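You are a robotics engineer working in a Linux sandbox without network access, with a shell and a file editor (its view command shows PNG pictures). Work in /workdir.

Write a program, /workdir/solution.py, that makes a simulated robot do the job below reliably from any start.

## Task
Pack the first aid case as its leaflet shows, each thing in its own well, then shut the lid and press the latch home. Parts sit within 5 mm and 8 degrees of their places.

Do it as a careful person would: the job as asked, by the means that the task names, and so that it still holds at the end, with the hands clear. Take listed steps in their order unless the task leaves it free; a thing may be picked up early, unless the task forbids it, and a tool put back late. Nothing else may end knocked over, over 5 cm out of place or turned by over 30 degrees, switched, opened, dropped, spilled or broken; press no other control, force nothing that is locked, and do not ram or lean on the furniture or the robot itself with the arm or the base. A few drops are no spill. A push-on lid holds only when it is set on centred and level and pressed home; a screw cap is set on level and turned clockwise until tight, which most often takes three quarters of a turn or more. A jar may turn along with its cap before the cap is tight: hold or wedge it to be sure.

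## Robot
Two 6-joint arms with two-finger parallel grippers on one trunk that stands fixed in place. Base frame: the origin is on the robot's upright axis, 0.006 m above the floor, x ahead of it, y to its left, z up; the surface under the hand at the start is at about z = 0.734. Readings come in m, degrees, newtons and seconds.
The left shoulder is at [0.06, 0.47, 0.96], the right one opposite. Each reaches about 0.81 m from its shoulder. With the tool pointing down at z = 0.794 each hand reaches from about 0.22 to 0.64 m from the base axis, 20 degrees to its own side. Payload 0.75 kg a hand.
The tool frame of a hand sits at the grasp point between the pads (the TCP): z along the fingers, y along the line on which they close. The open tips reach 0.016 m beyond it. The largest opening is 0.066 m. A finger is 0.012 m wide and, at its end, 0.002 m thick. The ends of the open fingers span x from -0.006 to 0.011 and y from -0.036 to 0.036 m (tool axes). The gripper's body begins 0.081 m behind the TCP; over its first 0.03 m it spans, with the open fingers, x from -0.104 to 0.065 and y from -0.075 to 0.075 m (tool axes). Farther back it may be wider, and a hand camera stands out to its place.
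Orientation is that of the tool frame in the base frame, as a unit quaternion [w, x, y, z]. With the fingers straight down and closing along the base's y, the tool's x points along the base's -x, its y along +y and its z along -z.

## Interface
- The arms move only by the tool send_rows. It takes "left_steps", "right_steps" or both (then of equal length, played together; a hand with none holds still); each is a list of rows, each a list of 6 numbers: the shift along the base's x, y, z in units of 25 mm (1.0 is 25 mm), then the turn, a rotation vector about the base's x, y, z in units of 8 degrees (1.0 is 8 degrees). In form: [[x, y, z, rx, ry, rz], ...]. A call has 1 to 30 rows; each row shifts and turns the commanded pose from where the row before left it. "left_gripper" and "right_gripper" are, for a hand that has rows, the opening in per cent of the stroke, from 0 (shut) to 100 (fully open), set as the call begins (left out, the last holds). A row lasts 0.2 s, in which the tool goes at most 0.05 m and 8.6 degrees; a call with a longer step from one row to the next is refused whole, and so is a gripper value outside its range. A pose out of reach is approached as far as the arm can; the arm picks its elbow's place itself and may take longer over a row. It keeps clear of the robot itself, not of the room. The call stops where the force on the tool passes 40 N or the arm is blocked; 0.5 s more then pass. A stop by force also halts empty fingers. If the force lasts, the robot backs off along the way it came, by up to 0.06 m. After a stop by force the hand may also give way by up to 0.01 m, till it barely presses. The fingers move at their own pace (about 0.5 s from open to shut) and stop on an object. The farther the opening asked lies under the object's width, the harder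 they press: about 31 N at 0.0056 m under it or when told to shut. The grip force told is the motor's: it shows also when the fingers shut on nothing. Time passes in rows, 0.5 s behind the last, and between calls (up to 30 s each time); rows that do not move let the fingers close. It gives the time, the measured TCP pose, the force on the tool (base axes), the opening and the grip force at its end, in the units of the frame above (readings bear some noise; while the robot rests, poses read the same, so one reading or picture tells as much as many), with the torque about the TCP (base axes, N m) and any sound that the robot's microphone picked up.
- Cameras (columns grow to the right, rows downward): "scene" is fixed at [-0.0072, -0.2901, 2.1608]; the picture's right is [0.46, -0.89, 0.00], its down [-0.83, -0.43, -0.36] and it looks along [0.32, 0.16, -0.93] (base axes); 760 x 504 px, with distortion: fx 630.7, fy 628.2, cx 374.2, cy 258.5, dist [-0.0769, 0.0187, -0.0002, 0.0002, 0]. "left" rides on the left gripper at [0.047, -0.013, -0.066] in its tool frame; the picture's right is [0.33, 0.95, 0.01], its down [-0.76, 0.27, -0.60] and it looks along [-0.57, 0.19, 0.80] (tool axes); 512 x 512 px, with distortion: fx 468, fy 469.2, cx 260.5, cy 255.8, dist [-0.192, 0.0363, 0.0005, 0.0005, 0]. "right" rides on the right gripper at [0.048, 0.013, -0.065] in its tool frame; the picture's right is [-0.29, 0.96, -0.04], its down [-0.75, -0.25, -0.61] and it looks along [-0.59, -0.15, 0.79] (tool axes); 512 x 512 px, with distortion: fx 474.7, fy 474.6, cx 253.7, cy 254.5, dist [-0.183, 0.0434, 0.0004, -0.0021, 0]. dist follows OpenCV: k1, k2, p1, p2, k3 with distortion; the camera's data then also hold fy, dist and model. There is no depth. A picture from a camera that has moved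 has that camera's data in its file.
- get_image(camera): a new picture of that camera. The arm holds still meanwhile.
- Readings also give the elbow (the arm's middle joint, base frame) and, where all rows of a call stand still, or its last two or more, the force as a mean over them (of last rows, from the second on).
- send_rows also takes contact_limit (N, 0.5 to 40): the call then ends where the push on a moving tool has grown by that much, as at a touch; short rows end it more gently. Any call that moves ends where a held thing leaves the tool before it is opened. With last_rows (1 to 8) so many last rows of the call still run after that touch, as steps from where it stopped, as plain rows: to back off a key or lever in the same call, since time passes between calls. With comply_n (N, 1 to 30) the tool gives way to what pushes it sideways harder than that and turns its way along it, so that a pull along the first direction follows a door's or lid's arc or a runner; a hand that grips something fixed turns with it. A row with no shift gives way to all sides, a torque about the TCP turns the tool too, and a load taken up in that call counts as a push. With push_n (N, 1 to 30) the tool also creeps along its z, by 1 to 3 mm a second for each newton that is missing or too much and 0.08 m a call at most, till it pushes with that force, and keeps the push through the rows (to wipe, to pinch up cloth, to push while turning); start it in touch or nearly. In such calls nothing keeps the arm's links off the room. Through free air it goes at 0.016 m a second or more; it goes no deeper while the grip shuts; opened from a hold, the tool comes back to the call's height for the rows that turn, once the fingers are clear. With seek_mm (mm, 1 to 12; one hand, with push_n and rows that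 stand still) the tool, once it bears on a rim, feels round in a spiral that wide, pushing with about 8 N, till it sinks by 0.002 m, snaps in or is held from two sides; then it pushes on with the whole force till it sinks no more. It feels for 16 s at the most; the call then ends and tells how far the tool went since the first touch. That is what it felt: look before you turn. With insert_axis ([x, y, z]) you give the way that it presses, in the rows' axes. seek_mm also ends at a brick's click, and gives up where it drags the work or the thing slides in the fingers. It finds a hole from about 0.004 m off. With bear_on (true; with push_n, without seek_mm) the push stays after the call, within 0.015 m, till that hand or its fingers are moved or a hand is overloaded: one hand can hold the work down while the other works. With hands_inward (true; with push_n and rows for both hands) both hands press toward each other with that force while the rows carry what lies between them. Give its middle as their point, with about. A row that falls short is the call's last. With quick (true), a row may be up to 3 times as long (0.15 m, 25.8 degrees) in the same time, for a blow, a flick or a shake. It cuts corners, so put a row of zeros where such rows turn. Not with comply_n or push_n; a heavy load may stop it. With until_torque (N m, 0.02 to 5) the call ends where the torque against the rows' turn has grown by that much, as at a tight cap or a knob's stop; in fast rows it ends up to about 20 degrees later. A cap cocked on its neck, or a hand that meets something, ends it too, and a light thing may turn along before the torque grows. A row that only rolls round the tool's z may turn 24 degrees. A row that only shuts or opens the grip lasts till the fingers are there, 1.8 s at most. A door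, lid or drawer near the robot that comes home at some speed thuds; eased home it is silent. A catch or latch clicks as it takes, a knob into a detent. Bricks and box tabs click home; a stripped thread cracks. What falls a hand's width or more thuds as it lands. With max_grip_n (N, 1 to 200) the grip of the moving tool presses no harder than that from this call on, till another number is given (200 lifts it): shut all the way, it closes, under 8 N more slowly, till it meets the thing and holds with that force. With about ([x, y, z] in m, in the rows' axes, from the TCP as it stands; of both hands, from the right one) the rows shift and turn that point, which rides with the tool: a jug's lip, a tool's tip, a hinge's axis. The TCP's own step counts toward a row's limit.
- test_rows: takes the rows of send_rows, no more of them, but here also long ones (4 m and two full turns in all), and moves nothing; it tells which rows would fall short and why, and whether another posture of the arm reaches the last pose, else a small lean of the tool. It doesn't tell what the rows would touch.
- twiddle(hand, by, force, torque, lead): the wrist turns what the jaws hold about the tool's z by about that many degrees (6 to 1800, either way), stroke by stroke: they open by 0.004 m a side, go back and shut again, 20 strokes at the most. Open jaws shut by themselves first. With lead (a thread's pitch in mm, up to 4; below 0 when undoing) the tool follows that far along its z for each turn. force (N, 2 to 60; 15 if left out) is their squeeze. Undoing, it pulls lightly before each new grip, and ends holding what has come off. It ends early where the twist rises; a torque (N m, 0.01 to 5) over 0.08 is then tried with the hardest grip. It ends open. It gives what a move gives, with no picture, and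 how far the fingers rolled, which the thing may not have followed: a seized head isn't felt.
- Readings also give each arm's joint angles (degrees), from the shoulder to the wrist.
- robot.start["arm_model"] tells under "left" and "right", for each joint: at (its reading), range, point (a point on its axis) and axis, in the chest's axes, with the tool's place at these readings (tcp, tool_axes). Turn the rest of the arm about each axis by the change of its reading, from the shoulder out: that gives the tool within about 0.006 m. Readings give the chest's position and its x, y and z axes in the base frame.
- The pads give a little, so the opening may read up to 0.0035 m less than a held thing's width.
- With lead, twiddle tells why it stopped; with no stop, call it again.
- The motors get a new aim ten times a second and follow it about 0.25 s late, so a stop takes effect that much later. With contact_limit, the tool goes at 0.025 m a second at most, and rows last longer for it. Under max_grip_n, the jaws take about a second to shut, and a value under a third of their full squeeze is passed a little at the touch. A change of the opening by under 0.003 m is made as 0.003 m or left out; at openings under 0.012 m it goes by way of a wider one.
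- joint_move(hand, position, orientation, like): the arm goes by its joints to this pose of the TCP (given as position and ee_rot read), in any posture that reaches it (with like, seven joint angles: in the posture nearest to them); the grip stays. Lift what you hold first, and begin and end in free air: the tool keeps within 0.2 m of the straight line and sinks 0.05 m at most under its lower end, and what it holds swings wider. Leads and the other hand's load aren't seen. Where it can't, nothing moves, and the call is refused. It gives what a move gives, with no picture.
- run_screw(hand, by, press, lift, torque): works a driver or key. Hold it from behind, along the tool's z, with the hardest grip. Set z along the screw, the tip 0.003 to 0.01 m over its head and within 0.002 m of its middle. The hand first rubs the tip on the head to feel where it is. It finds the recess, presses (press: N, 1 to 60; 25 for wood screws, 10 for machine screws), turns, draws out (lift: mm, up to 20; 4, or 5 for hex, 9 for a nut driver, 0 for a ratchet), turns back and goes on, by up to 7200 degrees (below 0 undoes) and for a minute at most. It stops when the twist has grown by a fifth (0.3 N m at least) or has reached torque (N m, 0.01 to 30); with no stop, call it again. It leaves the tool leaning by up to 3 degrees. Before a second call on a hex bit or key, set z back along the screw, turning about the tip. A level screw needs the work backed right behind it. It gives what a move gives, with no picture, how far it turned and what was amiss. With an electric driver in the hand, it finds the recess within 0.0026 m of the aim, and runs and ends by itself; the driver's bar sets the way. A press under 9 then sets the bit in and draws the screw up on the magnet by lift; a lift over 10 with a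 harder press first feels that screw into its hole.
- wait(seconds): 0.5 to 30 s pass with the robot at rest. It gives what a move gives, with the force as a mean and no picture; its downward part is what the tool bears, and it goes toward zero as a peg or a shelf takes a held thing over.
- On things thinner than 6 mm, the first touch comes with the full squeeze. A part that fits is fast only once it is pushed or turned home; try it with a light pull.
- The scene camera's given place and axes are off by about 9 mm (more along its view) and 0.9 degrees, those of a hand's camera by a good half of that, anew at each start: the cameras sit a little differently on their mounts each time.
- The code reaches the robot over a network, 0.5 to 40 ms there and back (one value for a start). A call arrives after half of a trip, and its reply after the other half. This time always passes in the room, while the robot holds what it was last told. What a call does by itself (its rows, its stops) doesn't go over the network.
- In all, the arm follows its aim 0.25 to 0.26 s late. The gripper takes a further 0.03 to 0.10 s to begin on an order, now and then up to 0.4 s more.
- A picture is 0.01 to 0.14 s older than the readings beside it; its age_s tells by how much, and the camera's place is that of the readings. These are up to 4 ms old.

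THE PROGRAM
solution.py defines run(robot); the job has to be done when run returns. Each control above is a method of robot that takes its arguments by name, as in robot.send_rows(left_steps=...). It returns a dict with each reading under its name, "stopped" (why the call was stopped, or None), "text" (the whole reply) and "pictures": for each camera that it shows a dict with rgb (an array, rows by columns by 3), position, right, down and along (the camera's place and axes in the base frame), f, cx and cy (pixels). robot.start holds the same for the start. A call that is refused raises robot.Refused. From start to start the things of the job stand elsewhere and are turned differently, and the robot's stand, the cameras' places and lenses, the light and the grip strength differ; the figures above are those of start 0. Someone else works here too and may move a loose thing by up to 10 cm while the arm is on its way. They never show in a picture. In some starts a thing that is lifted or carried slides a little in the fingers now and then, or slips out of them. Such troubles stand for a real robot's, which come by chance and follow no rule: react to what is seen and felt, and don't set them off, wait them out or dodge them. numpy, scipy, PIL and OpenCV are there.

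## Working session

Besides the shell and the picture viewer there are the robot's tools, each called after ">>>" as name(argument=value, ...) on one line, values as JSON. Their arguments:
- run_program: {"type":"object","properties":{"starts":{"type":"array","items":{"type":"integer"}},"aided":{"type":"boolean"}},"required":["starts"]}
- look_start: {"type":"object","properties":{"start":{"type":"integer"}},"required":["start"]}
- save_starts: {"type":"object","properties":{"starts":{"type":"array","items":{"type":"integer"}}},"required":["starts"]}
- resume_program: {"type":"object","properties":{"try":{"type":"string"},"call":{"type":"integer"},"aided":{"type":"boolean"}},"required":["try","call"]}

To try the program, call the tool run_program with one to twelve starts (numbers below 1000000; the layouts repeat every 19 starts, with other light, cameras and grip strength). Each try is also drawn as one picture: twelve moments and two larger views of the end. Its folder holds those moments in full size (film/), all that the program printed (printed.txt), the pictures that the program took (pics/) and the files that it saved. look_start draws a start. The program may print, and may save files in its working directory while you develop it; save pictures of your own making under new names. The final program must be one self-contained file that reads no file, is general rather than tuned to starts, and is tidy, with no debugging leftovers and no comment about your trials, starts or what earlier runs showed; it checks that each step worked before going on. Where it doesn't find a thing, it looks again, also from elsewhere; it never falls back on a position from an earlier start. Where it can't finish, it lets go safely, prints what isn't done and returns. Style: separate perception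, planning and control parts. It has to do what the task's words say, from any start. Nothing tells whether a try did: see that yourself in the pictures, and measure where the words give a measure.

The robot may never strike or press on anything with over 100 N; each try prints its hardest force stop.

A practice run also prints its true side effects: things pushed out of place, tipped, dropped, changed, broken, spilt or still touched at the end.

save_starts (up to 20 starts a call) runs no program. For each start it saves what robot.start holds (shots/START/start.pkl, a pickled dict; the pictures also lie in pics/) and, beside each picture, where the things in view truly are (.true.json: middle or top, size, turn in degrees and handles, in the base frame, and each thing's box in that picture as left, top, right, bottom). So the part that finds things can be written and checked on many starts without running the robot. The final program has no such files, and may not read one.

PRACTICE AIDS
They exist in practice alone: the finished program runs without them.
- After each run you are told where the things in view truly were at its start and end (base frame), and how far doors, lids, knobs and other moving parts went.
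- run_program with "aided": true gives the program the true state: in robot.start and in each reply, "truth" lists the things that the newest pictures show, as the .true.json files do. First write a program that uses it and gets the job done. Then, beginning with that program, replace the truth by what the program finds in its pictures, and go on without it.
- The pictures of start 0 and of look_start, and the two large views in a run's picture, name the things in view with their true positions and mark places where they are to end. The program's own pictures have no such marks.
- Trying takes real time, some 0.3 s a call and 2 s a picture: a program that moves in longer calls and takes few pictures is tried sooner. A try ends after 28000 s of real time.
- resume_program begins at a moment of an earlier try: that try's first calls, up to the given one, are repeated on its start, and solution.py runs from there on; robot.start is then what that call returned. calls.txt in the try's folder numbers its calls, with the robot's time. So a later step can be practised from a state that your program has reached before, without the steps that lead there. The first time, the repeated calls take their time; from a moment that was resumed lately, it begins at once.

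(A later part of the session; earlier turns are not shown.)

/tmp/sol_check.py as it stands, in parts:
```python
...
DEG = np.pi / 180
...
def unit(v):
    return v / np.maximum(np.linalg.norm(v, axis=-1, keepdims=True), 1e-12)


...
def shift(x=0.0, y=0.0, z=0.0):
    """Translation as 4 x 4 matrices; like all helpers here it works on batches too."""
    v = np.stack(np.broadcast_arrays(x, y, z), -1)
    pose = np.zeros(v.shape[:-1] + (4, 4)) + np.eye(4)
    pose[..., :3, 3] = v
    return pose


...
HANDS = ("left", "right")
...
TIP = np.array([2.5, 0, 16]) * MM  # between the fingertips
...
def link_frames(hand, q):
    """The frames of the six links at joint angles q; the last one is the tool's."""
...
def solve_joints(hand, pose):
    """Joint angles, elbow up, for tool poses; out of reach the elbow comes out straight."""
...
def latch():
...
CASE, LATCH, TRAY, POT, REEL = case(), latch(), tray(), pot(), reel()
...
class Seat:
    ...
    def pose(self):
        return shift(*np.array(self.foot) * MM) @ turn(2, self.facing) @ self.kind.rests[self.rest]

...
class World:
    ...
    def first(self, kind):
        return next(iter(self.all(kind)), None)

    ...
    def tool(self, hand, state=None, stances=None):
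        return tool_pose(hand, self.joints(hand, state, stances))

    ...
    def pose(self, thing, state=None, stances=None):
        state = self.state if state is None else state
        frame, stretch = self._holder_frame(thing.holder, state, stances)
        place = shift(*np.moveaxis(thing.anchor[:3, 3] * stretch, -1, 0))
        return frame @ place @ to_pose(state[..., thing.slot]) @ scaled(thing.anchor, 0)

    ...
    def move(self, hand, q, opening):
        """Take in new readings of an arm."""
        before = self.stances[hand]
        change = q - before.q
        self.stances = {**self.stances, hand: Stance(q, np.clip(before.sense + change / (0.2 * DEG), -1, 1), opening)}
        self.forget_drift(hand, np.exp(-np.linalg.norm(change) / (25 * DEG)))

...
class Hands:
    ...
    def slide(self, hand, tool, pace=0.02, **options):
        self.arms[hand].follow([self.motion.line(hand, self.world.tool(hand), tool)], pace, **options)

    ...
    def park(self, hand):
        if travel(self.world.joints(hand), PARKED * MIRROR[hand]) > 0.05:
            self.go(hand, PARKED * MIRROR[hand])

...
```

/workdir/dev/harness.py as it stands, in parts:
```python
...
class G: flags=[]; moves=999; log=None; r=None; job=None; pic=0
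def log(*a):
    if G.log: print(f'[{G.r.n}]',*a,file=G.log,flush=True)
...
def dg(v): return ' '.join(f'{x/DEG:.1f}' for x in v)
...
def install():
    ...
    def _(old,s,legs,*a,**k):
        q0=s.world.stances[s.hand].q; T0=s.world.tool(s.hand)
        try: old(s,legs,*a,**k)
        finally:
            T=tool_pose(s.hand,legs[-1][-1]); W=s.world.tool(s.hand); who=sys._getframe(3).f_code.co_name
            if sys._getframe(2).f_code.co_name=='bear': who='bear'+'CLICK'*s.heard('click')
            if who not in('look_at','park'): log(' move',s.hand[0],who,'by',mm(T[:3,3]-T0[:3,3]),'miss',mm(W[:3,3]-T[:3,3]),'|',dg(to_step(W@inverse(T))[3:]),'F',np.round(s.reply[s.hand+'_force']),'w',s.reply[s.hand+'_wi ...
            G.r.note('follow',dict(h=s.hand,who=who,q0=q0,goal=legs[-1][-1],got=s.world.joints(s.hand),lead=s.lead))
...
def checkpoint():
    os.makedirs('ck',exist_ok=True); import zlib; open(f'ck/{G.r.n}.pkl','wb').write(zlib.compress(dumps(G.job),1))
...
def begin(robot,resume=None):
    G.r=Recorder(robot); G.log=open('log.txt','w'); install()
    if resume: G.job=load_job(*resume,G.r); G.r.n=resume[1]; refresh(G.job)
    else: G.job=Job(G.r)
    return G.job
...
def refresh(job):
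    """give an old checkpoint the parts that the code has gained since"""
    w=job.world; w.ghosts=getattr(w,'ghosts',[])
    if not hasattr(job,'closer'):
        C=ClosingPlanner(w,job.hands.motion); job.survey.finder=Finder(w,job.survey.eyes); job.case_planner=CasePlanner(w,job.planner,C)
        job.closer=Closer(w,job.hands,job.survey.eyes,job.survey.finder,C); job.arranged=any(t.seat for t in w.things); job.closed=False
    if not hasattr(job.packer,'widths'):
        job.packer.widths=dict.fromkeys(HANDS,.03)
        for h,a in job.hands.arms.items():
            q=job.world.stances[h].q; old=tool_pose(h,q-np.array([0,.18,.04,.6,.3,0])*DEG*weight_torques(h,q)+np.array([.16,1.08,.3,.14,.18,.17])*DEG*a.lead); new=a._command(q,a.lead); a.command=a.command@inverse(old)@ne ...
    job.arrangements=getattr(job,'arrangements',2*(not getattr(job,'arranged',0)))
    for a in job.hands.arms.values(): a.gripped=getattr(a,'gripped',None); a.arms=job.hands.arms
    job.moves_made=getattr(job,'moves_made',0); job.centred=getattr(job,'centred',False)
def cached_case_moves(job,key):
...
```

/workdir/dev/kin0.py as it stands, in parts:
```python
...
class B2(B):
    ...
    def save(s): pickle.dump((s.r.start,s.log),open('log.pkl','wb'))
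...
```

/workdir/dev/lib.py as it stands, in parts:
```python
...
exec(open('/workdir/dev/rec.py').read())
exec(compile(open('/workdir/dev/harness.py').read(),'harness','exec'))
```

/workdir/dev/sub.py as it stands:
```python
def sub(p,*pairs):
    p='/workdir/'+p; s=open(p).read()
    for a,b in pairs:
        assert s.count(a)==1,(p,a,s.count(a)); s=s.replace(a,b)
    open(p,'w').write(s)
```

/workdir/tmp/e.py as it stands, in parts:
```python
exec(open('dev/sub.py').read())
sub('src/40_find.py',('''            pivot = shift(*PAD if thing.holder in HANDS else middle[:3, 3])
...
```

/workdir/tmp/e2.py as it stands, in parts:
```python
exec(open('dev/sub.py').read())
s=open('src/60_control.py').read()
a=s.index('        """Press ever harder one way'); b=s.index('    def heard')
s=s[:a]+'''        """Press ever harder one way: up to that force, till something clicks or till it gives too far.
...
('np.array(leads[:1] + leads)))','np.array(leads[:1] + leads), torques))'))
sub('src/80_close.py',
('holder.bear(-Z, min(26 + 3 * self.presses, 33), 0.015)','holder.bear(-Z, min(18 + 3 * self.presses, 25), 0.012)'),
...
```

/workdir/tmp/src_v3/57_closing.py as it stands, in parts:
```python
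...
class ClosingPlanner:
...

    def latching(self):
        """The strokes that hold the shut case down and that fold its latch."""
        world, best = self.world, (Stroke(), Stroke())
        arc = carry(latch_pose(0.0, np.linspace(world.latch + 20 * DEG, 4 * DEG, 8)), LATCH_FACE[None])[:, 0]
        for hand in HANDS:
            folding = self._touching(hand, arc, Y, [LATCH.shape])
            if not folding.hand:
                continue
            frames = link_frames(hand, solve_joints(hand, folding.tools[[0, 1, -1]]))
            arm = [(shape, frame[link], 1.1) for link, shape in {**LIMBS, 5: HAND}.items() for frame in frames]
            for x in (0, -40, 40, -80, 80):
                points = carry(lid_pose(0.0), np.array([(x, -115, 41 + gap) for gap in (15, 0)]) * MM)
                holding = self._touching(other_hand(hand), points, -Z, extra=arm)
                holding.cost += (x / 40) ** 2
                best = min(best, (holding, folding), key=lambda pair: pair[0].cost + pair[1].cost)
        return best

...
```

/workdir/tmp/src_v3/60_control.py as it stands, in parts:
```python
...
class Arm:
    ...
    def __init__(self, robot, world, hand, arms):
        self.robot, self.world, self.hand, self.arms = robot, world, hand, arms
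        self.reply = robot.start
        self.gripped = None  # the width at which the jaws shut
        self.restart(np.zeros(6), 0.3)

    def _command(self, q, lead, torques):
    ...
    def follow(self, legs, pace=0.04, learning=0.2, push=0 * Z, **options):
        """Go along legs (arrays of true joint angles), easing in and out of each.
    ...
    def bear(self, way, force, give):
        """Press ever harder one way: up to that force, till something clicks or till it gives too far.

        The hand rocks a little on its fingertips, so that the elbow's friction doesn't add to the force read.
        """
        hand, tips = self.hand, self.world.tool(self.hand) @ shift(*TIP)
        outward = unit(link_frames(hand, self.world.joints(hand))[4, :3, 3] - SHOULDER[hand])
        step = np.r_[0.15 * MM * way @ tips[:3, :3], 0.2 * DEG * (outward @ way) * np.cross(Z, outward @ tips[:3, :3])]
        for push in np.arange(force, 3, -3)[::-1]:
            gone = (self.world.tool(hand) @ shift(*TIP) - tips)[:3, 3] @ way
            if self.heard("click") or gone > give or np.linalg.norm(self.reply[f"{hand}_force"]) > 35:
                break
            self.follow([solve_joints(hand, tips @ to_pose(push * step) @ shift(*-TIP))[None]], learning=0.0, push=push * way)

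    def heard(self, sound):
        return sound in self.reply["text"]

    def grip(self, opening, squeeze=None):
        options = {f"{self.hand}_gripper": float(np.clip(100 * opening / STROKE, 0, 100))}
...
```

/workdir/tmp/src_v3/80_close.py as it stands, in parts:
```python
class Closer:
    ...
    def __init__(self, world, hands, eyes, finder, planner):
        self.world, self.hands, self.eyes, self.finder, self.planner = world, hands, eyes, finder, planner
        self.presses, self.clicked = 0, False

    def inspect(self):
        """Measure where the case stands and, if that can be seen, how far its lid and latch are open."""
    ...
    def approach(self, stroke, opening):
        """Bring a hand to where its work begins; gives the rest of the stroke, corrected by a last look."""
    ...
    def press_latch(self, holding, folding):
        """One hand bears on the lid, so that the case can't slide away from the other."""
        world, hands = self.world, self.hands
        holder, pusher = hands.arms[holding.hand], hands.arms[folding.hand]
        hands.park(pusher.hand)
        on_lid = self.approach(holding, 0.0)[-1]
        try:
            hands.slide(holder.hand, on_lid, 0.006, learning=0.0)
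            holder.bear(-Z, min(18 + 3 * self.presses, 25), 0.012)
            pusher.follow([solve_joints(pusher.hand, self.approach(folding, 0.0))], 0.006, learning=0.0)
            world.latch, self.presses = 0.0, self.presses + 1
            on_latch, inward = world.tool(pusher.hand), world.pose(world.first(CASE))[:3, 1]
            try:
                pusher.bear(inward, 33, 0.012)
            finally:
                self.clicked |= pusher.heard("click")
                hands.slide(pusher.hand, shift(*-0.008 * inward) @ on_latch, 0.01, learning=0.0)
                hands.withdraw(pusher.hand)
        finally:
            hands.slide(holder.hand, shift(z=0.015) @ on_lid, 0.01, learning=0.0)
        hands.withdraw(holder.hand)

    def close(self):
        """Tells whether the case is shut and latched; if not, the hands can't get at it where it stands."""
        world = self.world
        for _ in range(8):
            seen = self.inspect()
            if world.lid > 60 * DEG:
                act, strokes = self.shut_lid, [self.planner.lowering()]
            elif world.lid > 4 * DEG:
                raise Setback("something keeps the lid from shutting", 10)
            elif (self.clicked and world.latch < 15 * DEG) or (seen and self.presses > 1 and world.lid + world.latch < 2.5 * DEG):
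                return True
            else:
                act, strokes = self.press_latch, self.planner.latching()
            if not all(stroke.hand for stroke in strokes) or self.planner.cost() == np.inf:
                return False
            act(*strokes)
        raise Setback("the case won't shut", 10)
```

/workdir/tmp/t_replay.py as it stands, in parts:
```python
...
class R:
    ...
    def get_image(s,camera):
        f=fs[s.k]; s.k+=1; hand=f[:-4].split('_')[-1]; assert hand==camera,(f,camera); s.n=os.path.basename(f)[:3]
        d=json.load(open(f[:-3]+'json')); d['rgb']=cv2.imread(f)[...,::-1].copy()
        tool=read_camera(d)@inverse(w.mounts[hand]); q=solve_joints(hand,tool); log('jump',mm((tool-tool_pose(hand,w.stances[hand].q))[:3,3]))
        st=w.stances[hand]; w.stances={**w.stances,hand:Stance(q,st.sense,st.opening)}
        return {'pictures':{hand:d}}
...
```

```bash
cd /workdir && cat > tmp/e1.py <<'E'
exec(open('dev/sub.py').read())
sub('src/60_control.py',
('''        self.gripped = None  # the width at which the jaws shut
''','''        self.gripped = None  # the width at which the jaws shut
        self.clicks = 0  # how many were heard during this arm's moves
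'''),
('''            for hand in HANDS:
                self.world.move(hand, read_joints''','''            self.clicks += "click" in self.reply["text"]
            for hand in HANDS:
                self.world.move(hand, read_joints'''),
('''        hand, tips = self.hand, self.world.tool(self.hand) @ shift(*TIP)
''','''        hand, tips, clicks = self.hand, self.world.tool(self.hand) @ shift(*TIP), self.clicks
'''),
('''if self.heard("click") or gone''','''if self.clicks > clicks or gone'''),
('''    def heard(self, sound):
        return sound in self.reply["text"]

''',''))
sub('src/80_close.py',
('''        self.presses, self.clicked = 0, False
''','''        self.pushers, self.clicked = [], False  # the hands that have pressed the latch so far
'''),
('''        """One hand bears on the lid, so that the case can't slide away from the other."""
        world, hands = self.world, self.hands
        holder, pusher = hands.arms[holding.hand], hands.arms[folding.hand]
        hands.park(pusher.hand)
        on_lid = self.approach(holding, 0.0)[-1]
''','''        """One hand bears on the lid and toward the latch, so that the case can't slide away from the other."""
        world, hands = self.world, self.hands
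        holder, pusher = hands.arms[holding.hand], hands.arms[folding.hand]
        hands.park(pusher.hand)
        on_lid, inward = self.approach(holding, 0.0)[-1], world.pose(world.first(CASE))[:3, 1]
'''),
('''            holder.bear(-Z, min(18 + 3 * self.presses, 25), 0.012)
            pusher.follow([solve_joints(pusher.hand, self.approach(folding, 0.0))], 0.006, learning=0.0)
            world.latch, self.presses = 0.0, self.presses + 1
            on_latch, inward = world.tool(pusher.hand), world.pose(world.first(CASE))[:3, 1]
            try:
                pusher.bear(inward, 33, 0.012)
            finally:
                self.clicked |= pusher.heard("click")
                hands.slide(pusher.hand, shift(*-0.008 * inward) @ on_latch, 0.01, learning=0.0)
''','''            holder.bear(unit(-Z - 0.4 * inward), min(21 + 4 * len(self.pushers), 33), 0.012)
            clicks = pusher.clicks
            pusher.follow([solve_joints(pusher.hand, self.approach(folding, 0.0))], 0.006, learning=0.0)
            world.latch, on_latch = 0.0, world.tool(pusher.hand)
            self.pushers.append(pusher.hand)
            try:
                pusher.bear(inward, 48 * (pusher.clicks == clicks), 0.012)
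            finally:
                hands.slide(pusher.hand, shift(*-0.008 * inward) @ on_latch, 0.01, learning=0.0)
                self.clicked |= pusher.clicks > clicks
'''),
('''            elif (self.clicked and world.latch < 15 * DEG) or (seen and self.presses > 1 and world.lid + world.latch < 2.5 * DEG):
                return True
            else:
                act, strokes = self.press_latch, self.planner.latching()
''','''            elif self.clicked and world.latch < 15 * DEG:
                return True
            elif seen and len(self.pushers) > 1 and world.lid + world.latch < 2.5 * DEG:
                return True
            else:
                act, strokes = self.press_latch, self.planner.latching(self.pushers)
'''))
sub('src/57_closing.py',
('''    def latching(self):
        """The strokes that hold the shut case down and that fold its latch."""
''','''    def latching(self, tried=()):
        """The strokes that hold the shut case down and that fold its latch, rather with a hand that hasn't tried yet."""
'''),
('''                continue
            frames = link_frames(hand, solve_joints(hand, folding.tools[[0, 1, -1]]))
''','''                continue
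            folding.cost += 10 * tried.count(hand)
            frames = link_frames(hand, solve_joints(hand, folding.tools[[0, 1, -1]]))
'''))
sub('dev/harness.py',
("who='bear'+'CLICK'*s.heard('click')","who='bear'+'CLICK'*('click' in s.reply['text'])"),
("    job.moves_made=getattr","    job.closer.pushers=getattr(job.closer,'pushers',[])\n    for a in job.hands.arms.values(): a.clicks=getattr(a,'clicks',0)\n    job.moves_made=getattr"))
E
python3 tmp/e1.py; cat > solution.py <<'E'
exec(open('/workdir/dev/lib.py').read())
def run(robot):
    job=begin(robot,('080_start7618',607)); w=job.world
    job.closer.inspect(); log('covers',dg([w.lid,w.latch])); s=job.closer.planner.latching(['right']*3); log([(x.hand,x.cost) for x in s]); job.closer.press_latch(*s); job.closer.inspect(); log('covers',dg([w.lid,w.latch]),job.closer.clicked); checkpoint(); print(G.r.n)
E
for d in runs/065_*; do echo $d $(ls $d/ck | sort -n | tr '\n' ' '); grep -n "shut_lid approach\|CLICK" $d/log.txt | head -3; done
```

```text
runs/065_start5700 106.pkl 129.pkl 155.pkl 171.pkl 193.pkl 211.pkl 233.pkl 261.pkl 267.pkl 293.pkl 318.pkl 354.pkl 384.pkl 432.pkl 471.pkl 516.pkl 543.pkl 570.pkl 594.pkl 610.pkl 626.pkl 655.pkl 687.pkl 710.pkl 733.pkl 757.pkl 836.pkl
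1226:[795] PIC r shut_lid approach
1275:[827]  move l bearCLICK by 0.6 0.5 -1.0 miss -0.6 -3.1 1.7 | -0.2 -0.5 -0.2 F [-0. 12.  0.] w 0.0  
runs/065_start5701 84.pkl 102.pkl 130.pkl 158.pkl 189.pkl 220.pkl 237.pkl 272.pkl 325.pkl 367.pkl 417.pkl 443.pkl 471.pkl 508.pkl 551.pkl 578.pkl 659.pkl
1009:[611] PIC r shut_lid approach
1056:[647]  move l bearCLICK by -0.8 -0.7 -0.7 miss 2.0 0.5 0.1 | -0.2 0.0 0.2 F [-16. -11.  -4.] w 0.0  
runs/065_start5702 149.pkl 176.pkl 204.pkl 229.pkl 252.pkl 269.pkl 303.pkl 330.pkl 358.pkl 392.pkl 435.pkl 470.pkl 512.pkl 544.pkl 575.pkl 609.pkl 648.pkl 673.pkl 785.pkl
1061:[706] PIC r shut_lid approach
runs/065_start5703 74.pkl 92.pkl 125.pkl 152.pkl 182.pkl 220.pkl 274.pkl 320.pkl 361.pkl 387.pkl 412.pkl 421.pkl 443.pkl 489.pkl 524.pkl 558.pkl 629.pkl
946:[589] PIC r shut_lid approach
994:[620]  move l bearCLICK by -0.7 -1.1 1.4 miss -0.3 -1.1 -0.4 | 0.4 0.0 -0.2 F [ 5. 14. -3.] w 0.0  
runs/065_start5706 72.pkl 97.pkl 122.pkl 147.pkl 170.pkl 186.pkl 214.pkl 217.pkl 233.pkl 257.pkl 287.pkl 322.pkl 369.pkl 409.pkl 455.pkl 484.pkl 509.pkl 556.pkl 593.pkl 619.pkl 647.pkl 712.pkl
1080:[671] PIC r shut_lid approach
1126:[702]  move l bearCLICK by -0.1 -0.8 1.5 miss 2.5 2.0 -2.7 | 0.1 0.2 0.5 F [ -8. -15.  -6.] w 0.0  
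runs/065_start5707 69.pkl 87.pkl 122.pkl 147.pkl 176.pkl 216.pkl 265.pkl 316.pkl 368.pkl 397.pkl 424.pkl 459.pkl 493.pkl 519.pkl 589.pkl
911:[551] PIC r shut_lid approach
956:[580]  move l bearCLICK by -1.6 -0.7 0.0 miss -0.0 -1.4 0.3 | 0.0 0.0 -0.2 F [ 9.  5. -8.] w 0.0  
runs/065_start5718 71.pkl 87.pkl 102.pkl 135.pkl 161.pkl 188.pkl 214.pkl 247.pkl 294.pkl 338.pkl 389.pkl 420.pkl 456.pkl 491.pkl 532.pkl 564.pkl 589.pkl 658.pkl
989:[612] PIC l shut_lid approach
1037:[647]  move r bearCLICK by -0.7 0.5 -0.3 miss 3.5 -3.6 -0.5 | 0.0 -0.1 -0.3 F [-15.   2.   4.] w 0.0  
```

>>> resume_program(try="080_start7618", call=607)

```text
start 7618: the program crashed; ended at 1726 s after 34 calls; force stops 0; side effects: none; picture: runs/081_start7618/film.png
truly, at the start (base frame, m): first aid case middle [0.466, -0.052, 0.778], turned -89.0 degrees; white dressing carton middle [0.613, -0.419, 0.749], turned -4.0 degrees; purple lozenge carton middle [0.555, 0.37, 0.756], turned 92.0 degrees; yellow plaster carton middle [0.571, 0.299, 0.769], turned -42.0 degrees; small saline bottle middle [0.603, 0.1, 0.789], turned 48.0 degrees; small antiseptic bottle middle [0.606, 0.171, 0.789], turned 26.0 degrees; red balm pot middle [0.395, -0.308, 0.754], turned -22.0 degrees; long crepe bandage middle [0.479, 0.178, 0.746]; long crepe bandage middle [0.294, 0.239, 0.746]; long crepe bandage middle [0.353, 0.167, 0.746]; lift out tray middle [0.474, -0.49, 0.745], turned 120.0 degrees; short crepe bandage middle [0.601, -0.231, 0.744]; plaster tape reel middle [0.28, 0.311, 0.745], turned 113.0 degrees; plaster tape reel middle [0.605, -0.167, 0.745], turned 110.0 degrees; green latch middle [0.616, -0.048, 0.99], turned to 70.0 degrees (shut 0.0, open 80.0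); case lid middle [0.602, -0.049, 0.895], turned to 110.0 degrees (shut 0.0, open 110.0)
truly, at the end (base frame, m): first aid case middle [0.392, -0.054, 0.778], turned -88.0 degrees; yellow plaster carton middle [0.39, -0.109, 0.774], turned -88.0 degrees; small saline bottle middle [0.43, -0.151, 0.794], turned 68.0 degrees; small antiseptic bottle middle [0.356, -0.155, 0.794], turned 51.0 degrees; red balm pot middle [0.355, -0.021, 0.759], turned -136.0 degrees; long crepe bandage middle [0.439, -0.068, 0.784]; long crepe bandage middle [0.34, -0.071, 0.784]; long crepe bandage middle [0.391, -0.07, 0.784]; lift out tray middle [0.388, 0.014, 0.808], turned -88.0 degrees; short crepe bandage middle [0.388, -0.024, 0.809]; plaster tape reel middle [0.424, 0.033, 0.811], turned -29.0 degrees; plaster tape reel middle [0.352, 0.031, 0.811], turned 26.0 degrees; green latch middle [0.304, -0.057, 0.824], turned to 7.0 degrees (shut 0.0, open 80.0); case lid middle [0.389, -0.054, 0.855], turned to -0.0 degrees (shut 0.0, open 110.0); green case handle middle [0.413, -0.054, 0.87], turned to -0.0 degrees (shut 0.0, open 90.0)
truly, parts that move: green latch turns from 0 (shut) to 80 (open) degrees: 70 at the start, 4.5 to 78.3 on the way, 7 at the end; case lid turns from 0 (shut) to 110 (open) degrees: 110 at the start, -0 to 110 on the way, -0 at the end; green case handle turns from 0 (shut) to 90 (open) degrees: -0 at the start, -0 to -0 on the way, -0 at the end
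Traceback (most recent call last):
  File "solution.py", line 4, in run
    job.closer.inspect(); log('covers',dg([w.lid,w.latch])); s=job.closer.planner.latching(['right']*3); log([(x.hand,x.cost) for x in s]); job.closer.press_latch(*s); job.closer.inspect(); log('covers',dg([w.lid,w.latch]),job.closer.clicked); checkpoint(); print(G.r.n)
                                                                                                                                            ~~~~~~~~~~~~~~~~~~~~~~^^^^
  File "/workdir/src/80_close.py", line 65, in press_latch
    pusher.bear(inward, 48 * (pusher.clicks == clicks), 0.012)
    ~~~~~~~~~~~^^^^^^^^^^^^^^^^^^^^^^^^^^^^^^^^^^^^^^^^^^^^^^^
  File "/workdir/src/60_control.py", line 126, in bear
    self.follow([solve_joints(hand, tips @ to_pose(push * step) @ shift(*-TIP))[None]], learning=0.0, push=push * way)
    ~~~~~~~~~~~^^^^^^^^^^^^^^^^^^^^^^^^^^^^^^^^^^^^^^^^^^^^^^^^^^^^^^^^^^^^^^^^^^^^^^^^^^^^^^^^^^^^^^^^^^^^^^^^^^^^^^^
  File "harness", line 25, in <lambda>
  File "harness", line 45, in _
  File "/workdir/src/60_control.py", line 77, in follow
    self._send(self._limit([self.command] + rows), **options)
    ~~~~~~~~~~^^^^^^^^^^^^^^^^^^^^^^^^^^^^^^^^^^^^^^^^^^^^^^^
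  File "/workdir/src/60_control.py", line 55, in _send
    raise Setback(self.reply["stopped"])
<run_path>.Setback: stopped in row 4 (left hand): the arm was blocked; the commanded pose is now the measured one
```

```bash
cd /workdir && grep -v " sc " runs/081_start7618/log.txt
```

```text
[609] PIC r inspect
[609] covers 0.5 77.7
[609] [('right', np.float64(2.920883678473763)), ('left', np.float64(1.1344157229741785))]
[610]  grip r 0.0 -> 0.0 8.9 
[611]  move r approach by 31.7 70.5 -11.9 miss -1.0 -1.2 0.6 | 0.2 0.0 -0.2 F [-13.  -9.  -1.] w 0.0  
[612] PIC r press_latch approach
[613]  move r approach by 1.0 1.2 -30.6 miss -0.8 -0.4 2.4 | 0.3 -0.0 -0.3 F [4. 2. 5.] w 0.0  
[614]  move r press_latch by 0.8 0.4 -16.8 miss -1.8 -1.2 -0.9 | -0.5 0.5 0.2 F [-5. -5.  4.] w 0.0  
[615]  move r bear by -0.2 0.1 -0.8 miss 0.5 0.1 0.7 | -0.3 -0.1 0.1 F [-11. -10.   5.] w 0.0  
[616]  move r bear by -0.6 -0.0 -1.1 miss 0.1 -0.0 1.1 | 0.0 0.1 -0.0 F [ 0. -2. 10.] w 0.0  
[617]  move r bear by -0.2 0.1 -1.5 miss 0.4 0.0 1.4 | 0.1 -0.0 0.1 F [ -8. -11.  12.] w 0.0  
[618]  move r bear by -0.5 0.0 -1.8 miss 0.6 0.0 1.7 | -0.1 -0.2 0.4 F [-4. -9. 14.] w 0.0  
[619]  move r bear by -0.7 0.0 -2.1 miss 0.6 -0.1 2.2 | -0.0 -0.3 0.2 F [ 4. -4. 16.] w 0.0  
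[620]  move r bear by -0.7 0.2 -2.6 miss 0.8 0.0 2.6 | -0.1 -0.3 0.4 F [ -6. -12.  16.] w 0.0  
[621]  grip l 0.0 -> 0.0 6.0 
[623]  move l approach by -19.6 -469.3 -300.5 miss 0.4 -0.6 1.8 | -0.2 0.2 -0.0 F [-1.  9.  2.] w 0.0  
[624] PIC l press_latch approach
[625]  move l approach by 1.7 1.7 -30.7 miss 0.2 1.0 -0.2 | -0.2 -0.3 0.0 F [-0. -4.  4.] w 0.0  
[626]  move l run by 17.3 -0.4 -34.1 miss -1.2 -0.3 0.3 | 0.1 0.1 -0.2 F [-3. 12.  4.] w 0.0  
[627]  move l bear by 0.9 0.1 -0.0 miss 0.6 0.5 0.4 | 0.3 0.2 -0.1 F [ -2. -17.  -6.] w 0.0  
[628]  move l bear by -0.1 -0.4 -0.4 miss 0.4 0.6 -0.3 | 0.0 0.3 0.3 F [ -6. -11.  -1.] w 0.0  
[629]  move l bear by 0.1 -0.6 0.3 miss 0.2 0.6 -0.0 | 0.1 0.3 0.3 F [ -8. -16.  -4.] w 0.0  
[630]  move l bear by 0.2 -0.5 0.0 miss -0.2 0.7 0.2 | 0.3 0.4 0.2 F [-10. -13.  -6.] w 0.0  
[631]  move l bear by 0.6 -0.6 -0.2 miss -0.5 0.6 0.3 | 0.4 0.4 0.1 F [-15. -10.  -6.] w 0.0  
[632]  move l bear by 0.9 -0.6 -0.3 miss -0.7 0.8 0.3 | 0.3 0.7 0.2 F [-16. -16.   0.] w 0.0  
[633]  move l bear by 1.2 -0.8 -0.3 miss -1.0 0.8 0.3 | 0.3 0.6 0.4 F [-20.  -0.   2.] w 0.0  
[634]  move l bear by 1.5 -0.8 -0.3 miss -1.7 0.9 0.3 | 0.5 0.6 0.4 F [-22. -10.   0.] w 0.0  
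[635]  move l bear by 2.1 -0.9 -0.3 miss -1.7 0.9 0.1 | 0.5 0.5 0.3 F [-24. -15.   0.] w 0.0  
[636]  move l bear by 2.2 -0.9 -0.2 miss -2.1 0.9 0.1 | 0.5 0.4 0.4 F [-26. -17.  -1.] w 0.0  
[637]  move l bear by 2.6 -0.9 -0.1 miss -2.6 0.9 0.2 | 0.6 0.4 0.4 F [-28. -16.  -2.] w 0.0  
[638]  move l bear by 3.0 -0.8 -0.2 miss -4.5 -0.4 0.1 | 0.7 0.3 -0.1 F [-0. -6.  0.] w 0.0 stopped in row 4 (left hand): the arm was blocked; the commanded pose is now the measured one 
[639]  move l press_latch by -9.3 -0.5 -0.0 miss 2.3 0.2 1.7 | -0.1 -0.2 0.1 F [-1. 14.  3.] w 0.0  
[640]  move l withdraw by -15.0 0.0 26.0 miss 2.4 0.2 3.4 | -0.3 0.2 0.1 F [  3. -13.  -6.] w 0.0  
[641]  move r press_latch by 0.3 1.2 15.3 miss -0.2 0.4 0.3 | -0.2 0.1 0.2 F [14. 11. -3.] w 0.0  
```

View /workdir/runs/081_start7618/film.png

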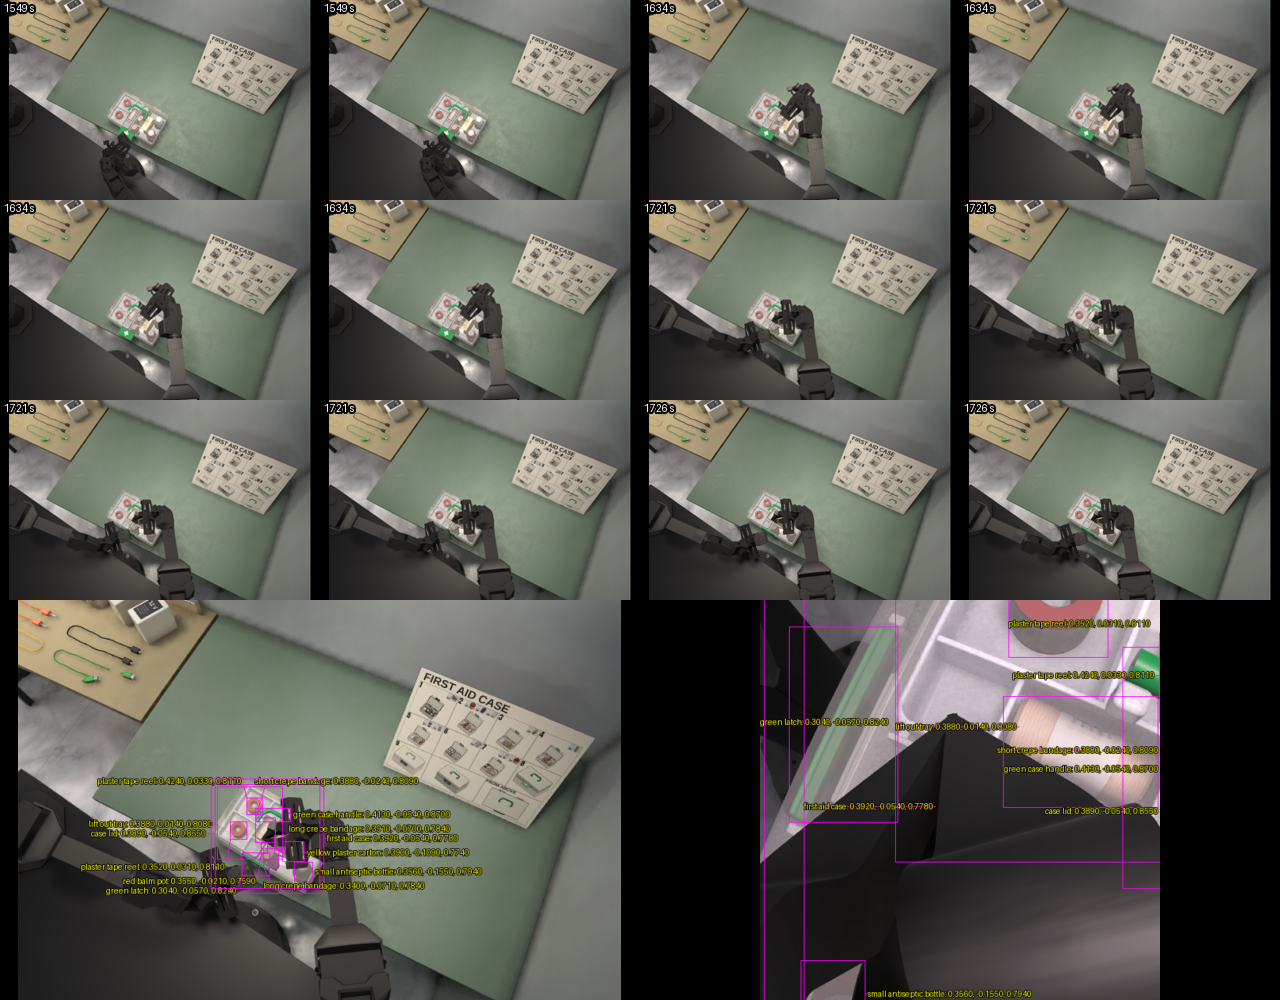

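```bash
cd /workdir && cat > solution.py <<'E'
def run(robot):
    for c in ('left','right','scene'): robot.get_image(camera=c)
E
sed -n '/^def latch()/,/^def /p' src/20_things.py; sed -n '/^def case()/,/^def /p' src/20_things.py; grep -n "^TIP\|^PAD\|TIP," src/15_robot.py; sed -n '/^def finger_points/,/^def /p' src/15_robot.py
```

```text
def latch():
    shape = Shape(1.5).box((-38, 38), (-5.8, -3.2), (-34, 3.1), GREEN)
    shape.faces((-38, 38), (-3.2, 3), (-3, 3), GREEN)
    for a, b in ((11.6, 4.2), (4.2, 11.6)):
        shape.faces((-a, a), (-6, -5.8), (-13.2 - b, -13.2 + b), WHITE)
    arm = np.array([(0, 0, 11.6), (4.2, 0, 11.6), (4.2, 0, 4.2), (11.6, 0, 4.2), (11.6, 0, 0)])
    for mirror, k in itertools.product(itertools.product((-1, 1), (1,), (-1, 1)), range(4)):
        shape.line(*arm[k:k + 2] * mirror + (0, -6, -13.2))
    return Kind("latch", shape.finish())


FLOOR, LEDGE, RIM = 4.0, 61.6, 93.05
HINGE, LATCH_PIVOT = shift(0, 83.6 * MM, 95.5 * MM), shift(0, -169.3 * MM, 10.8 * MM)
LID = Shape().box((-133, 133), (-165, -2.5), (-2.5, 41), WHITE).block((-56, 56), (-92, -35), (41, 56)).finish()
LATCH_FACE = np.array([0, -5.8, -27]) * MM  # where the latch is pressed
CASE_BULK = Shape().box((-133, 133), (-88, 88), (-2, RIM), WHITE).finish()
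CASE, LATCH, TRAY, POT, REEL = case(), latch(), tray(), pot(), reel()
WHITE_CARTON = carton("white dressing carton", (45.4, 108.5, 35.5), WHITE, [(0.24, 0.42, 0.78), (0.38, -0.1, 0.26)], -1)
PURPLE_CARTON = carton("purple lozenge carton", (29.6, 51.3, 49.3), PURPLE, [(0.56, 0.39, 0.64), (0.8, -0.02, 0.22)], 1)
YELLOW_CARTON = carton("yellow plaster carton", (29.6, 73.9, 76.9), YELLOW, [(0.8, 0.36, 0.62), (0.8, -0.08, 0.18)], -1,
                       vivid=0.4)
SALINE, ANTISEPTIC = bottle("small saline bottle", (150, 190, 225)), bottle("small antiseptic bottle", BROWN)
LONG_BANDAGE = bandage("long crepe bandage", 14.9, 49.3, [(39, 0.4), (32, 0.1), (22, 0.0)], (0, 4), release=2 * MM)
SHORT_BANDAGE = bandage("short crepe bandage", 13.9, 29.6, [(0, 0.0), (10, 12.0), (20, 16.0)], (5,), facets=180,
                        pinch=6 * MM, release=3.5 * MM)


@dataclass(eq=False)
class Seat:
    """Where a thing belongs in its holder, and the ways in which it may be let go there."""
    kind: Kind
    holder: Kind
    foot: tuple  # the middle of its underside
    depth: float  # how far its well or peg guides it
    leans: tuple = ()  # degrees that it may still lean when let go
    gaps: tuple = (0,)  # how far above the bottom it may be let go
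    fall: float = 0.1  # the cost of each mm of that
    rest: int = 0
    facing: float = 0.0
    play: tuple = (1, 1, 0.7, 1, 1, 2)  # mm and degrees
    sidestep: float = 0.0  # mm along the holder's x, once past its rim, to clear a lower wall
    proof: float = 0.27  # the share of its edges that must show there
    ends: float = 0.0  # where the well is a loose fit: the height at which fingertips can centre it by its ends

    @property
    def pose(self):
        return shift(*np.array(self.foot) * MM) @ turn(2, self.facing) @ self.kind.rests[self.rest]

    def takes(self, pose, ideal):
        """Whether a thing at this pose can only be in the seat."""
        miss = (pose - ideal)[:3, 3] / MM
        return (np.hypot(*miss[:2]) < 2 + 2.5 * self.play[0] and abs(miss[2]) < 2.5 + 0.15 * self.depth
                and twist(self.kind, pose, ideal) < (2 + 2.3 * max(self.play[3:])) * DEG)

    def releases(self):
        """Poses in the holder and their costs."""
        tips = [(0, 0)] + list(itertools.product(self.leans, np.arange(0, 360, 45 if self.kind.round else 90)))
        foot, rows = shift(*np.array(self.foot) * MM), []
        for (lean, towards), gap in itertools.product(tips, self.gaps):
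            tip = turn(2, towards * DEG) @ turn(1, lean * DEG) @ turn(2, -towards * DEG)
            pose = foot @ tip @ inverse(foot) @ self.pose
            sunk = [carry(p, self.kind.shape.edges[:, :3])[:, 2].min() for p in (self.pose, pose)]
            rows.append((shift(z=gap * MM + sunk[0] - sunk[1]) @ pose, 0.2 * lean + self.fall * (gap - self.gaps[0])))
        return (np.array(column) for column in zip(*rows))


# The leaflet's steps in their order; within a step the order is free.
STEPS = (
    [Seat(WHITE_CARTON, CASE, (-91.8, 0, FLOOR), 14.7, (4, 8, 12), (0, 8, 17, 26, 35), proof=0.5),
     Seat(PURPLE_CARTON, CASE, (-36.6, 32.6, FLOOR), 14.7, (4, 8), (0, 8, 17, 26), proof=0.4),
     Seat(POT, CASE, (-36.6, -34.6, FLOOR), 14.7, (4, 8), (0, 8, 17, 26))],
    [Seat(YELLOW_CARTON, CASE, (57.3, 0, FLOOR), 33.6, (3,), (2, 10, 18), proof=0.38)],
    [Seat(LONG_BANDAGE, CASE, (16.75, y, FLOOR), 43.7, (), (5, 13, 24), rest=1, play=(2.2, 2.2, 1, 3, 3, 2))
     for y in (51.35, 0, -51.35)],
    [Seat(SALINE, CASE, (103.75, 39.5, FLOOR), 38.7, (), (1, 10)),
     Seat(ANTISEPTIC, CASE, (103.75, -39.5, FLOOR), 38.7, (), (1, 10))],
    [Seat(TRAY, CASE, (-69.2, 0, LEDGE), RIM - LEDGE, play=(1, 1, 0.7, 0.6, 0.6, 0.7), sidestep=-2, proof=0.58)],
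    [Seat(SHORT_BANDAGE, TRAY, (39.3, 0, 3), 24.6, (6,), (9, 12, 15, 18, 22, 26), fall=0.35, facing=np.pi / 2,
          play=(3, 3, 1, 1, 1, 4), ends=25.2),
     *(Seat(REEL, TRAY, (-19.7, y, 3), 18.1, (), (1, 6, 12), proof=0.35) for y in (37.6, -37.6))],
)
TRAY_SEAT = STEPS[4][0]
SEATS = [seat for step in STEPS for seat in step]
DESK = np.array([0.35, 0.6])  # half the table's top


def lid_pose(angle):
def case():
    shape = Shape().tub(133, 81.1, RIM, FLOOR, WHITE).box((-7.75, -5.1), (-78.7, 78.7), (FLOOR, 76.1), WHITE)
    for ys in ((-78.7, -73.9), (73.9, 78.7)):
        shape.faces((-130, -7.8), ys, (58.7, LEDGE), WHITE)
        shape.block((-130, -7.8), ys, (58.7, LEDGE)).outline((-130, -7.8), ys, LEDGE)
    wells = [(16.75, y, 20, 20, 47.7, BEIGE) for y in (-51.35, 0, 51.35)]
    wells += [(57.3, 0, 19.5, 41.7, 37.6, YELLOW), (-36.6, 32.6, 19.45, 30.3, 18.7, PURPLE),
              (-91.8, 0, 27.35, 58.9, 18.7, GREY)]
    for x, y, a, b, top, colour in wells:
        shape.walls((x - a, x + a), (y - b, y + b), (FLOOR, top), 3.2, colour)
        shape.frame((x - a, x + a), (y - b, y + b), (FLOOR, top))
        for z in (FLOOR, top - 1.6):
            shape.outline((x - a + 3.2, x + a - 3.2), (y - b + 3.2, y + b - 3.2), z)
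    rings = [(103.75, 39.5, 26.3, 42.7, BLUE), (103.75, -39.5, 26.3, 42.7, BROWN), (-36.6, -34.6, 25, 18.7, RED)]
    for x, y, r, top, colour in rings:
        profile = [(r, FLOOR, colour, 1), (r, top, colour, 1), (r - 1.5, top, colour, 0),
                   (r - 2.9, top - 2, colour, 1), (r - 2.9, FLOOR, colour, 1)]
        shape.lathe(profile, x, y).post(x, y, r, (FLOOR, top), 2.9)
    contacts = [(shift(-6.4 * MM, y * MM, 66 * MM) @ turn(2, np.pi / 2), abs(y) / 50) for y in (-40, 0, 40)]
    contacts += [(shift(x * MM, -79.9 * MM, 85 * MM), 1 + abs(x) / 80) for x in (-105, -80, -40, 20, 60, 105)]
    contacts += [(shift(x * MM, y * MM, (82 + abs(y) / 15) * MM) @ turn(2, np.pi / 2), 2.0)
                 for x in (-131.8, 131.8) for y in (-45, -20, 0, 25, 50)]
    contacts = [(frame @ turn(0, cant * DEG) @ turn(2, flip), WALL + 0.3 * abs(cant) + (cant / 11) ** 2, cost + 0.1 * abs(cant))
                for frame, cost in contacts for flip in (0, np.pi) for cant in range(-42, 43, 14)]
    return Kind("first aid case", shape.finish(), [shift(z=2.5 * MM)], squeeze=200.0, cant=0.7,
                grasps=Grasps.around(shape, contacts, np.arange(-60, 61, 10)))


def latch():
11:PAD = np.array([2.5, 0, 6]) * MM  # the middle of the pads in the tool frame
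12:TIP = np.array([2.5, 0, 16]) * MM  # between the fingertips
def finger_points(side, opening, heights):
    """Points (height, 5, 3) along the four long edges and the back of a finger."""
    half, inner, outer = (np.interp(heights, FINGER[:, 0], FINGER[:, k]) * MM for k in (1, 2, 3))
    rows = [np.c_[PAD[0] + k * half, side * (opening / 2 + face), np.asarray(heights) * MM]
            for k, face in ((-1, inner), (1, inner), (-1, outer), (0, outer), (1, outer))]
    return np.stack(rows, 1)


def hand_shape(opening, scale):
```

>>> resume_program(try="081_start7618", call=637)

```text
start 7618: the program ran to its end; ended at 1720 s after 3 calls; force stops 0; side effects: fa lid is still touched; fa latch is still touched; picture: runs/082_start7618/film.png
truly, at the start (base frame, m): first aid case middle [0.466, -0.052, 0.778], turned -89.0 degrees; white dressing carton middle [0.613, -0.419, 0.749], turned -4.0 degrees; purple lozenge carton middle [0.555, 0.37, 0.756], turned 92.0 degrees; yellow plaster carton middle [0.571, 0.299, 0.769], turned -42.0 degrees; small saline bottle middle [0.603, 0.1, 0.789], turned 48.0 degrees; small antiseptic bottle middle [0.606, 0.171, 0.789], turned 26.0 degrees; red balm pot middle [0.395, -0.308, 0.754], turned -22.0 degrees; long crepe bandage middle [0.479, 0.178, 0.746]; long crepe bandage middle [0.294, 0.239, 0.746]; long crepe bandage middle [0.353, 0.167, 0.746]; lift out tray middle [0.474, -0.49, 0.745], turned 120.0 degrees; short crepe bandage middle [0.601, -0.231, 0.744]; plaster tape reel middle [0.28, 0.311, 0.745], turned 113.0 degrees; plaster tape reel middle [0.605, -0.167, 0.745], turned 110.0 degrees; green latch middle [0.616, -0.048, 0.99], turned to 70.0 degrees (shut 0.0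, open 80.0); case lid middle [0.602, -0.049, 0.895], turned to 110.0 degrees (shut 0.0, open 110.0)
truly, at the end (base frame, m): first aid case middle [0.392, -0.054, 0.778], turned -88.0 degrees; yellow plaster carton middle [0.39, -0.109, 0.774], turned -88.0 degrees; small antiseptic bottle middle [0.356, -0.155, 0.794], turned 51.0 degrees; red balm pot middle [0.355, -0.021, 0.759], turned -136.0 degrees; long crepe bandage middle [0.34, -0.071, 0.784]; long crepe bandage middle [0.391, -0.07, 0.784]; lift out tray middle [0.388, 0.014, 0.808], turned -88.0 degrees; short crepe bandage middle [0.388, -0.024, 0.809]; plaster tape reel middle [0.424, 0.033, 0.811], turned -29.0 degrees; plaster tape reel middle [0.351, 0.031, 0.811], turned 26.0 degrees; green latch middle [0.304, -0.057, 0.823], turned to 4.7 degrees (shut 0.0, open 80.0); case lid middle [0.389, -0.054, 0.855], turned to -0.0 degrees (shut 0.0, open 110.0); green case handle middle [0.413, -0.054, 0.87], turned to -0.0 degrees (shut 0.0, open 90.0)
truly, parts that move: green latch turns from 0 (shut) to 80 (open) degrees: 70 at the start, 4.5 to 78.3 on the way, 4.7 at the end; case lid turns from 0 (shut) to 110 (open) degrees: 110 at the start, -0 to 110 on the way, -0 at the end; green case handle turns from 0 (shut) to 90 (open) degrees: -0 at the start, -0 to -0 on the way, -0 at the end
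```

>>> resume_program(try="080_start7618", call=633)

```text
start 7618: the program ran to its end; ended at 1720 s after 3 calls; force stops 0; side effects: fa lid is still touched; fa latch is still touched; picture: runs/083_start7618/film.png
truly, at the start (base frame, m): first aid case middle [0.466, -0.052, 0.778], turned -89.0 degrees; white dressing carton middle [0.613, -0.419, 0.749], turned -4.0 degrees; purple lozenge carton middle [0.555, 0.37, 0.756], turned 92.0 degrees; yellow plaster carton middle [0.571, 0.299, 0.769], turned -42.0 degrees; small saline bottle middle [0.603, 0.1, 0.789], turned 48.0 degrees; small antiseptic bottle middle [0.606, 0.171, 0.789], turned 26.0 degrees; red balm pot middle [0.395, -0.308, 0.754], turned -22.0 degrees; long crepe bandage middle [0.479, 0.178, 0.746]; long crepe bandage middle [0.294, 0.239, 0.746]; long crepe bandage middle [0.353, 0.167, 0.746]; lift out tray middle [0.474, -0.49, 0.745], turned 120.0 degrees; short crepe bandage middle [0.601, -0.231, 0.744]; plaster tape reel middle [0.28, 0.311, 0.745], turned 113.0 degrees; plaster tape reel middle [0.605, -0.167, 0.745], turned 110.0 degrees; green latch middle [0.616, -0.048, 0.99], turned to 70.0 degrees (shut 0.0, open 80.0); case lid middle [0.602, -0.049, 0.895], turned to 110.0 degrees (shut 0.0, open 110.0)
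truly, at the end (base frame, m): first aid case middle [0.392, -0.054, 0.778], turned -88.0 degrees; yellow plaster carton middle [0.39, -0.109, 0.774], turned -88.0 degrees; small saline bottle middle [0.43, -0.151, 0.794], turned 68.0 degrees; small antiseptic bottle middle [0.356, -0.156, 0.794], turned 51.0 degrees; red balm pot middle [0.355, -0.021, 0.759], turned -136.0 degrees; long crepe bandage middle [0.44, -0.069, 0.784]; long crepe bandage middle [0.341, -0.072, 0.784]; long crepe bandage middle [0.392, -0.07, 0.784]; lift out tray middle [0.388, 0.013, 0.808], turned -88.0 degrees; short crepe bandage middle [0.388, -0.025, 0.809]; plaster tape reel middle [0.424, 0.033, 0.811], turned -29.0 degrees; plaster tape reel middle [0.352, 0.031, 0.811], turned 26.0 degrees; green latch middle [0.305, -0.057, 0.823], turned to 4.6 degrees (shut 0.0, open 80.0); case lid middle [0.39, -0.054, 0.855], turned to -0.0 degrees (shut 0.0, open 110.0); green case handle middle [0.413, -0.055, 0.87], turned to -0.0 degrees (shut 0.0, open 90.0)
truly, parts that move: green latch turns from 0 (shut) to 80 (open) degrees: 70 at the start, 4.6 to 78.3 on the way, 4.6 at the end; case lid turns from 0 (shut) to 110 (open) degrees: 110 at the start, -0 to 110 on the way, -0 at the end; green case handle turns from 0 (shut) to 90 (open) degrees: -0 at the start, -0 to -0 on the way, -0 at the end
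```

```bash
cd /workdir && ls runs/082_start7618/pics runs/083_start7618/pics; python3 -c "
from PIL import Image
import glob
fs=[sorted(glob.glob(f'runs/{d}/pics/*{c}.png'))[-1] for d,c in (('082_start7618','left'),('083_start7618','right'))]
im=Image.new('RGB',(1400,700))
for i,f in enumerate(fs): im.paste(Image.open(f).resize((700,700),Image.LANCZOS),(700*i,0))
im.save('tmp/show.png')"
```

```text
runs/082_start7618/pics:
699_left.json
699_left.png
700_right.json
700_right.png
701_scene.json
701_scene.png

runs/083_start7618/pics:
695_left.json
695_left.png
696_right.json
696_right.png
697_scene.json
697_scene.png
```

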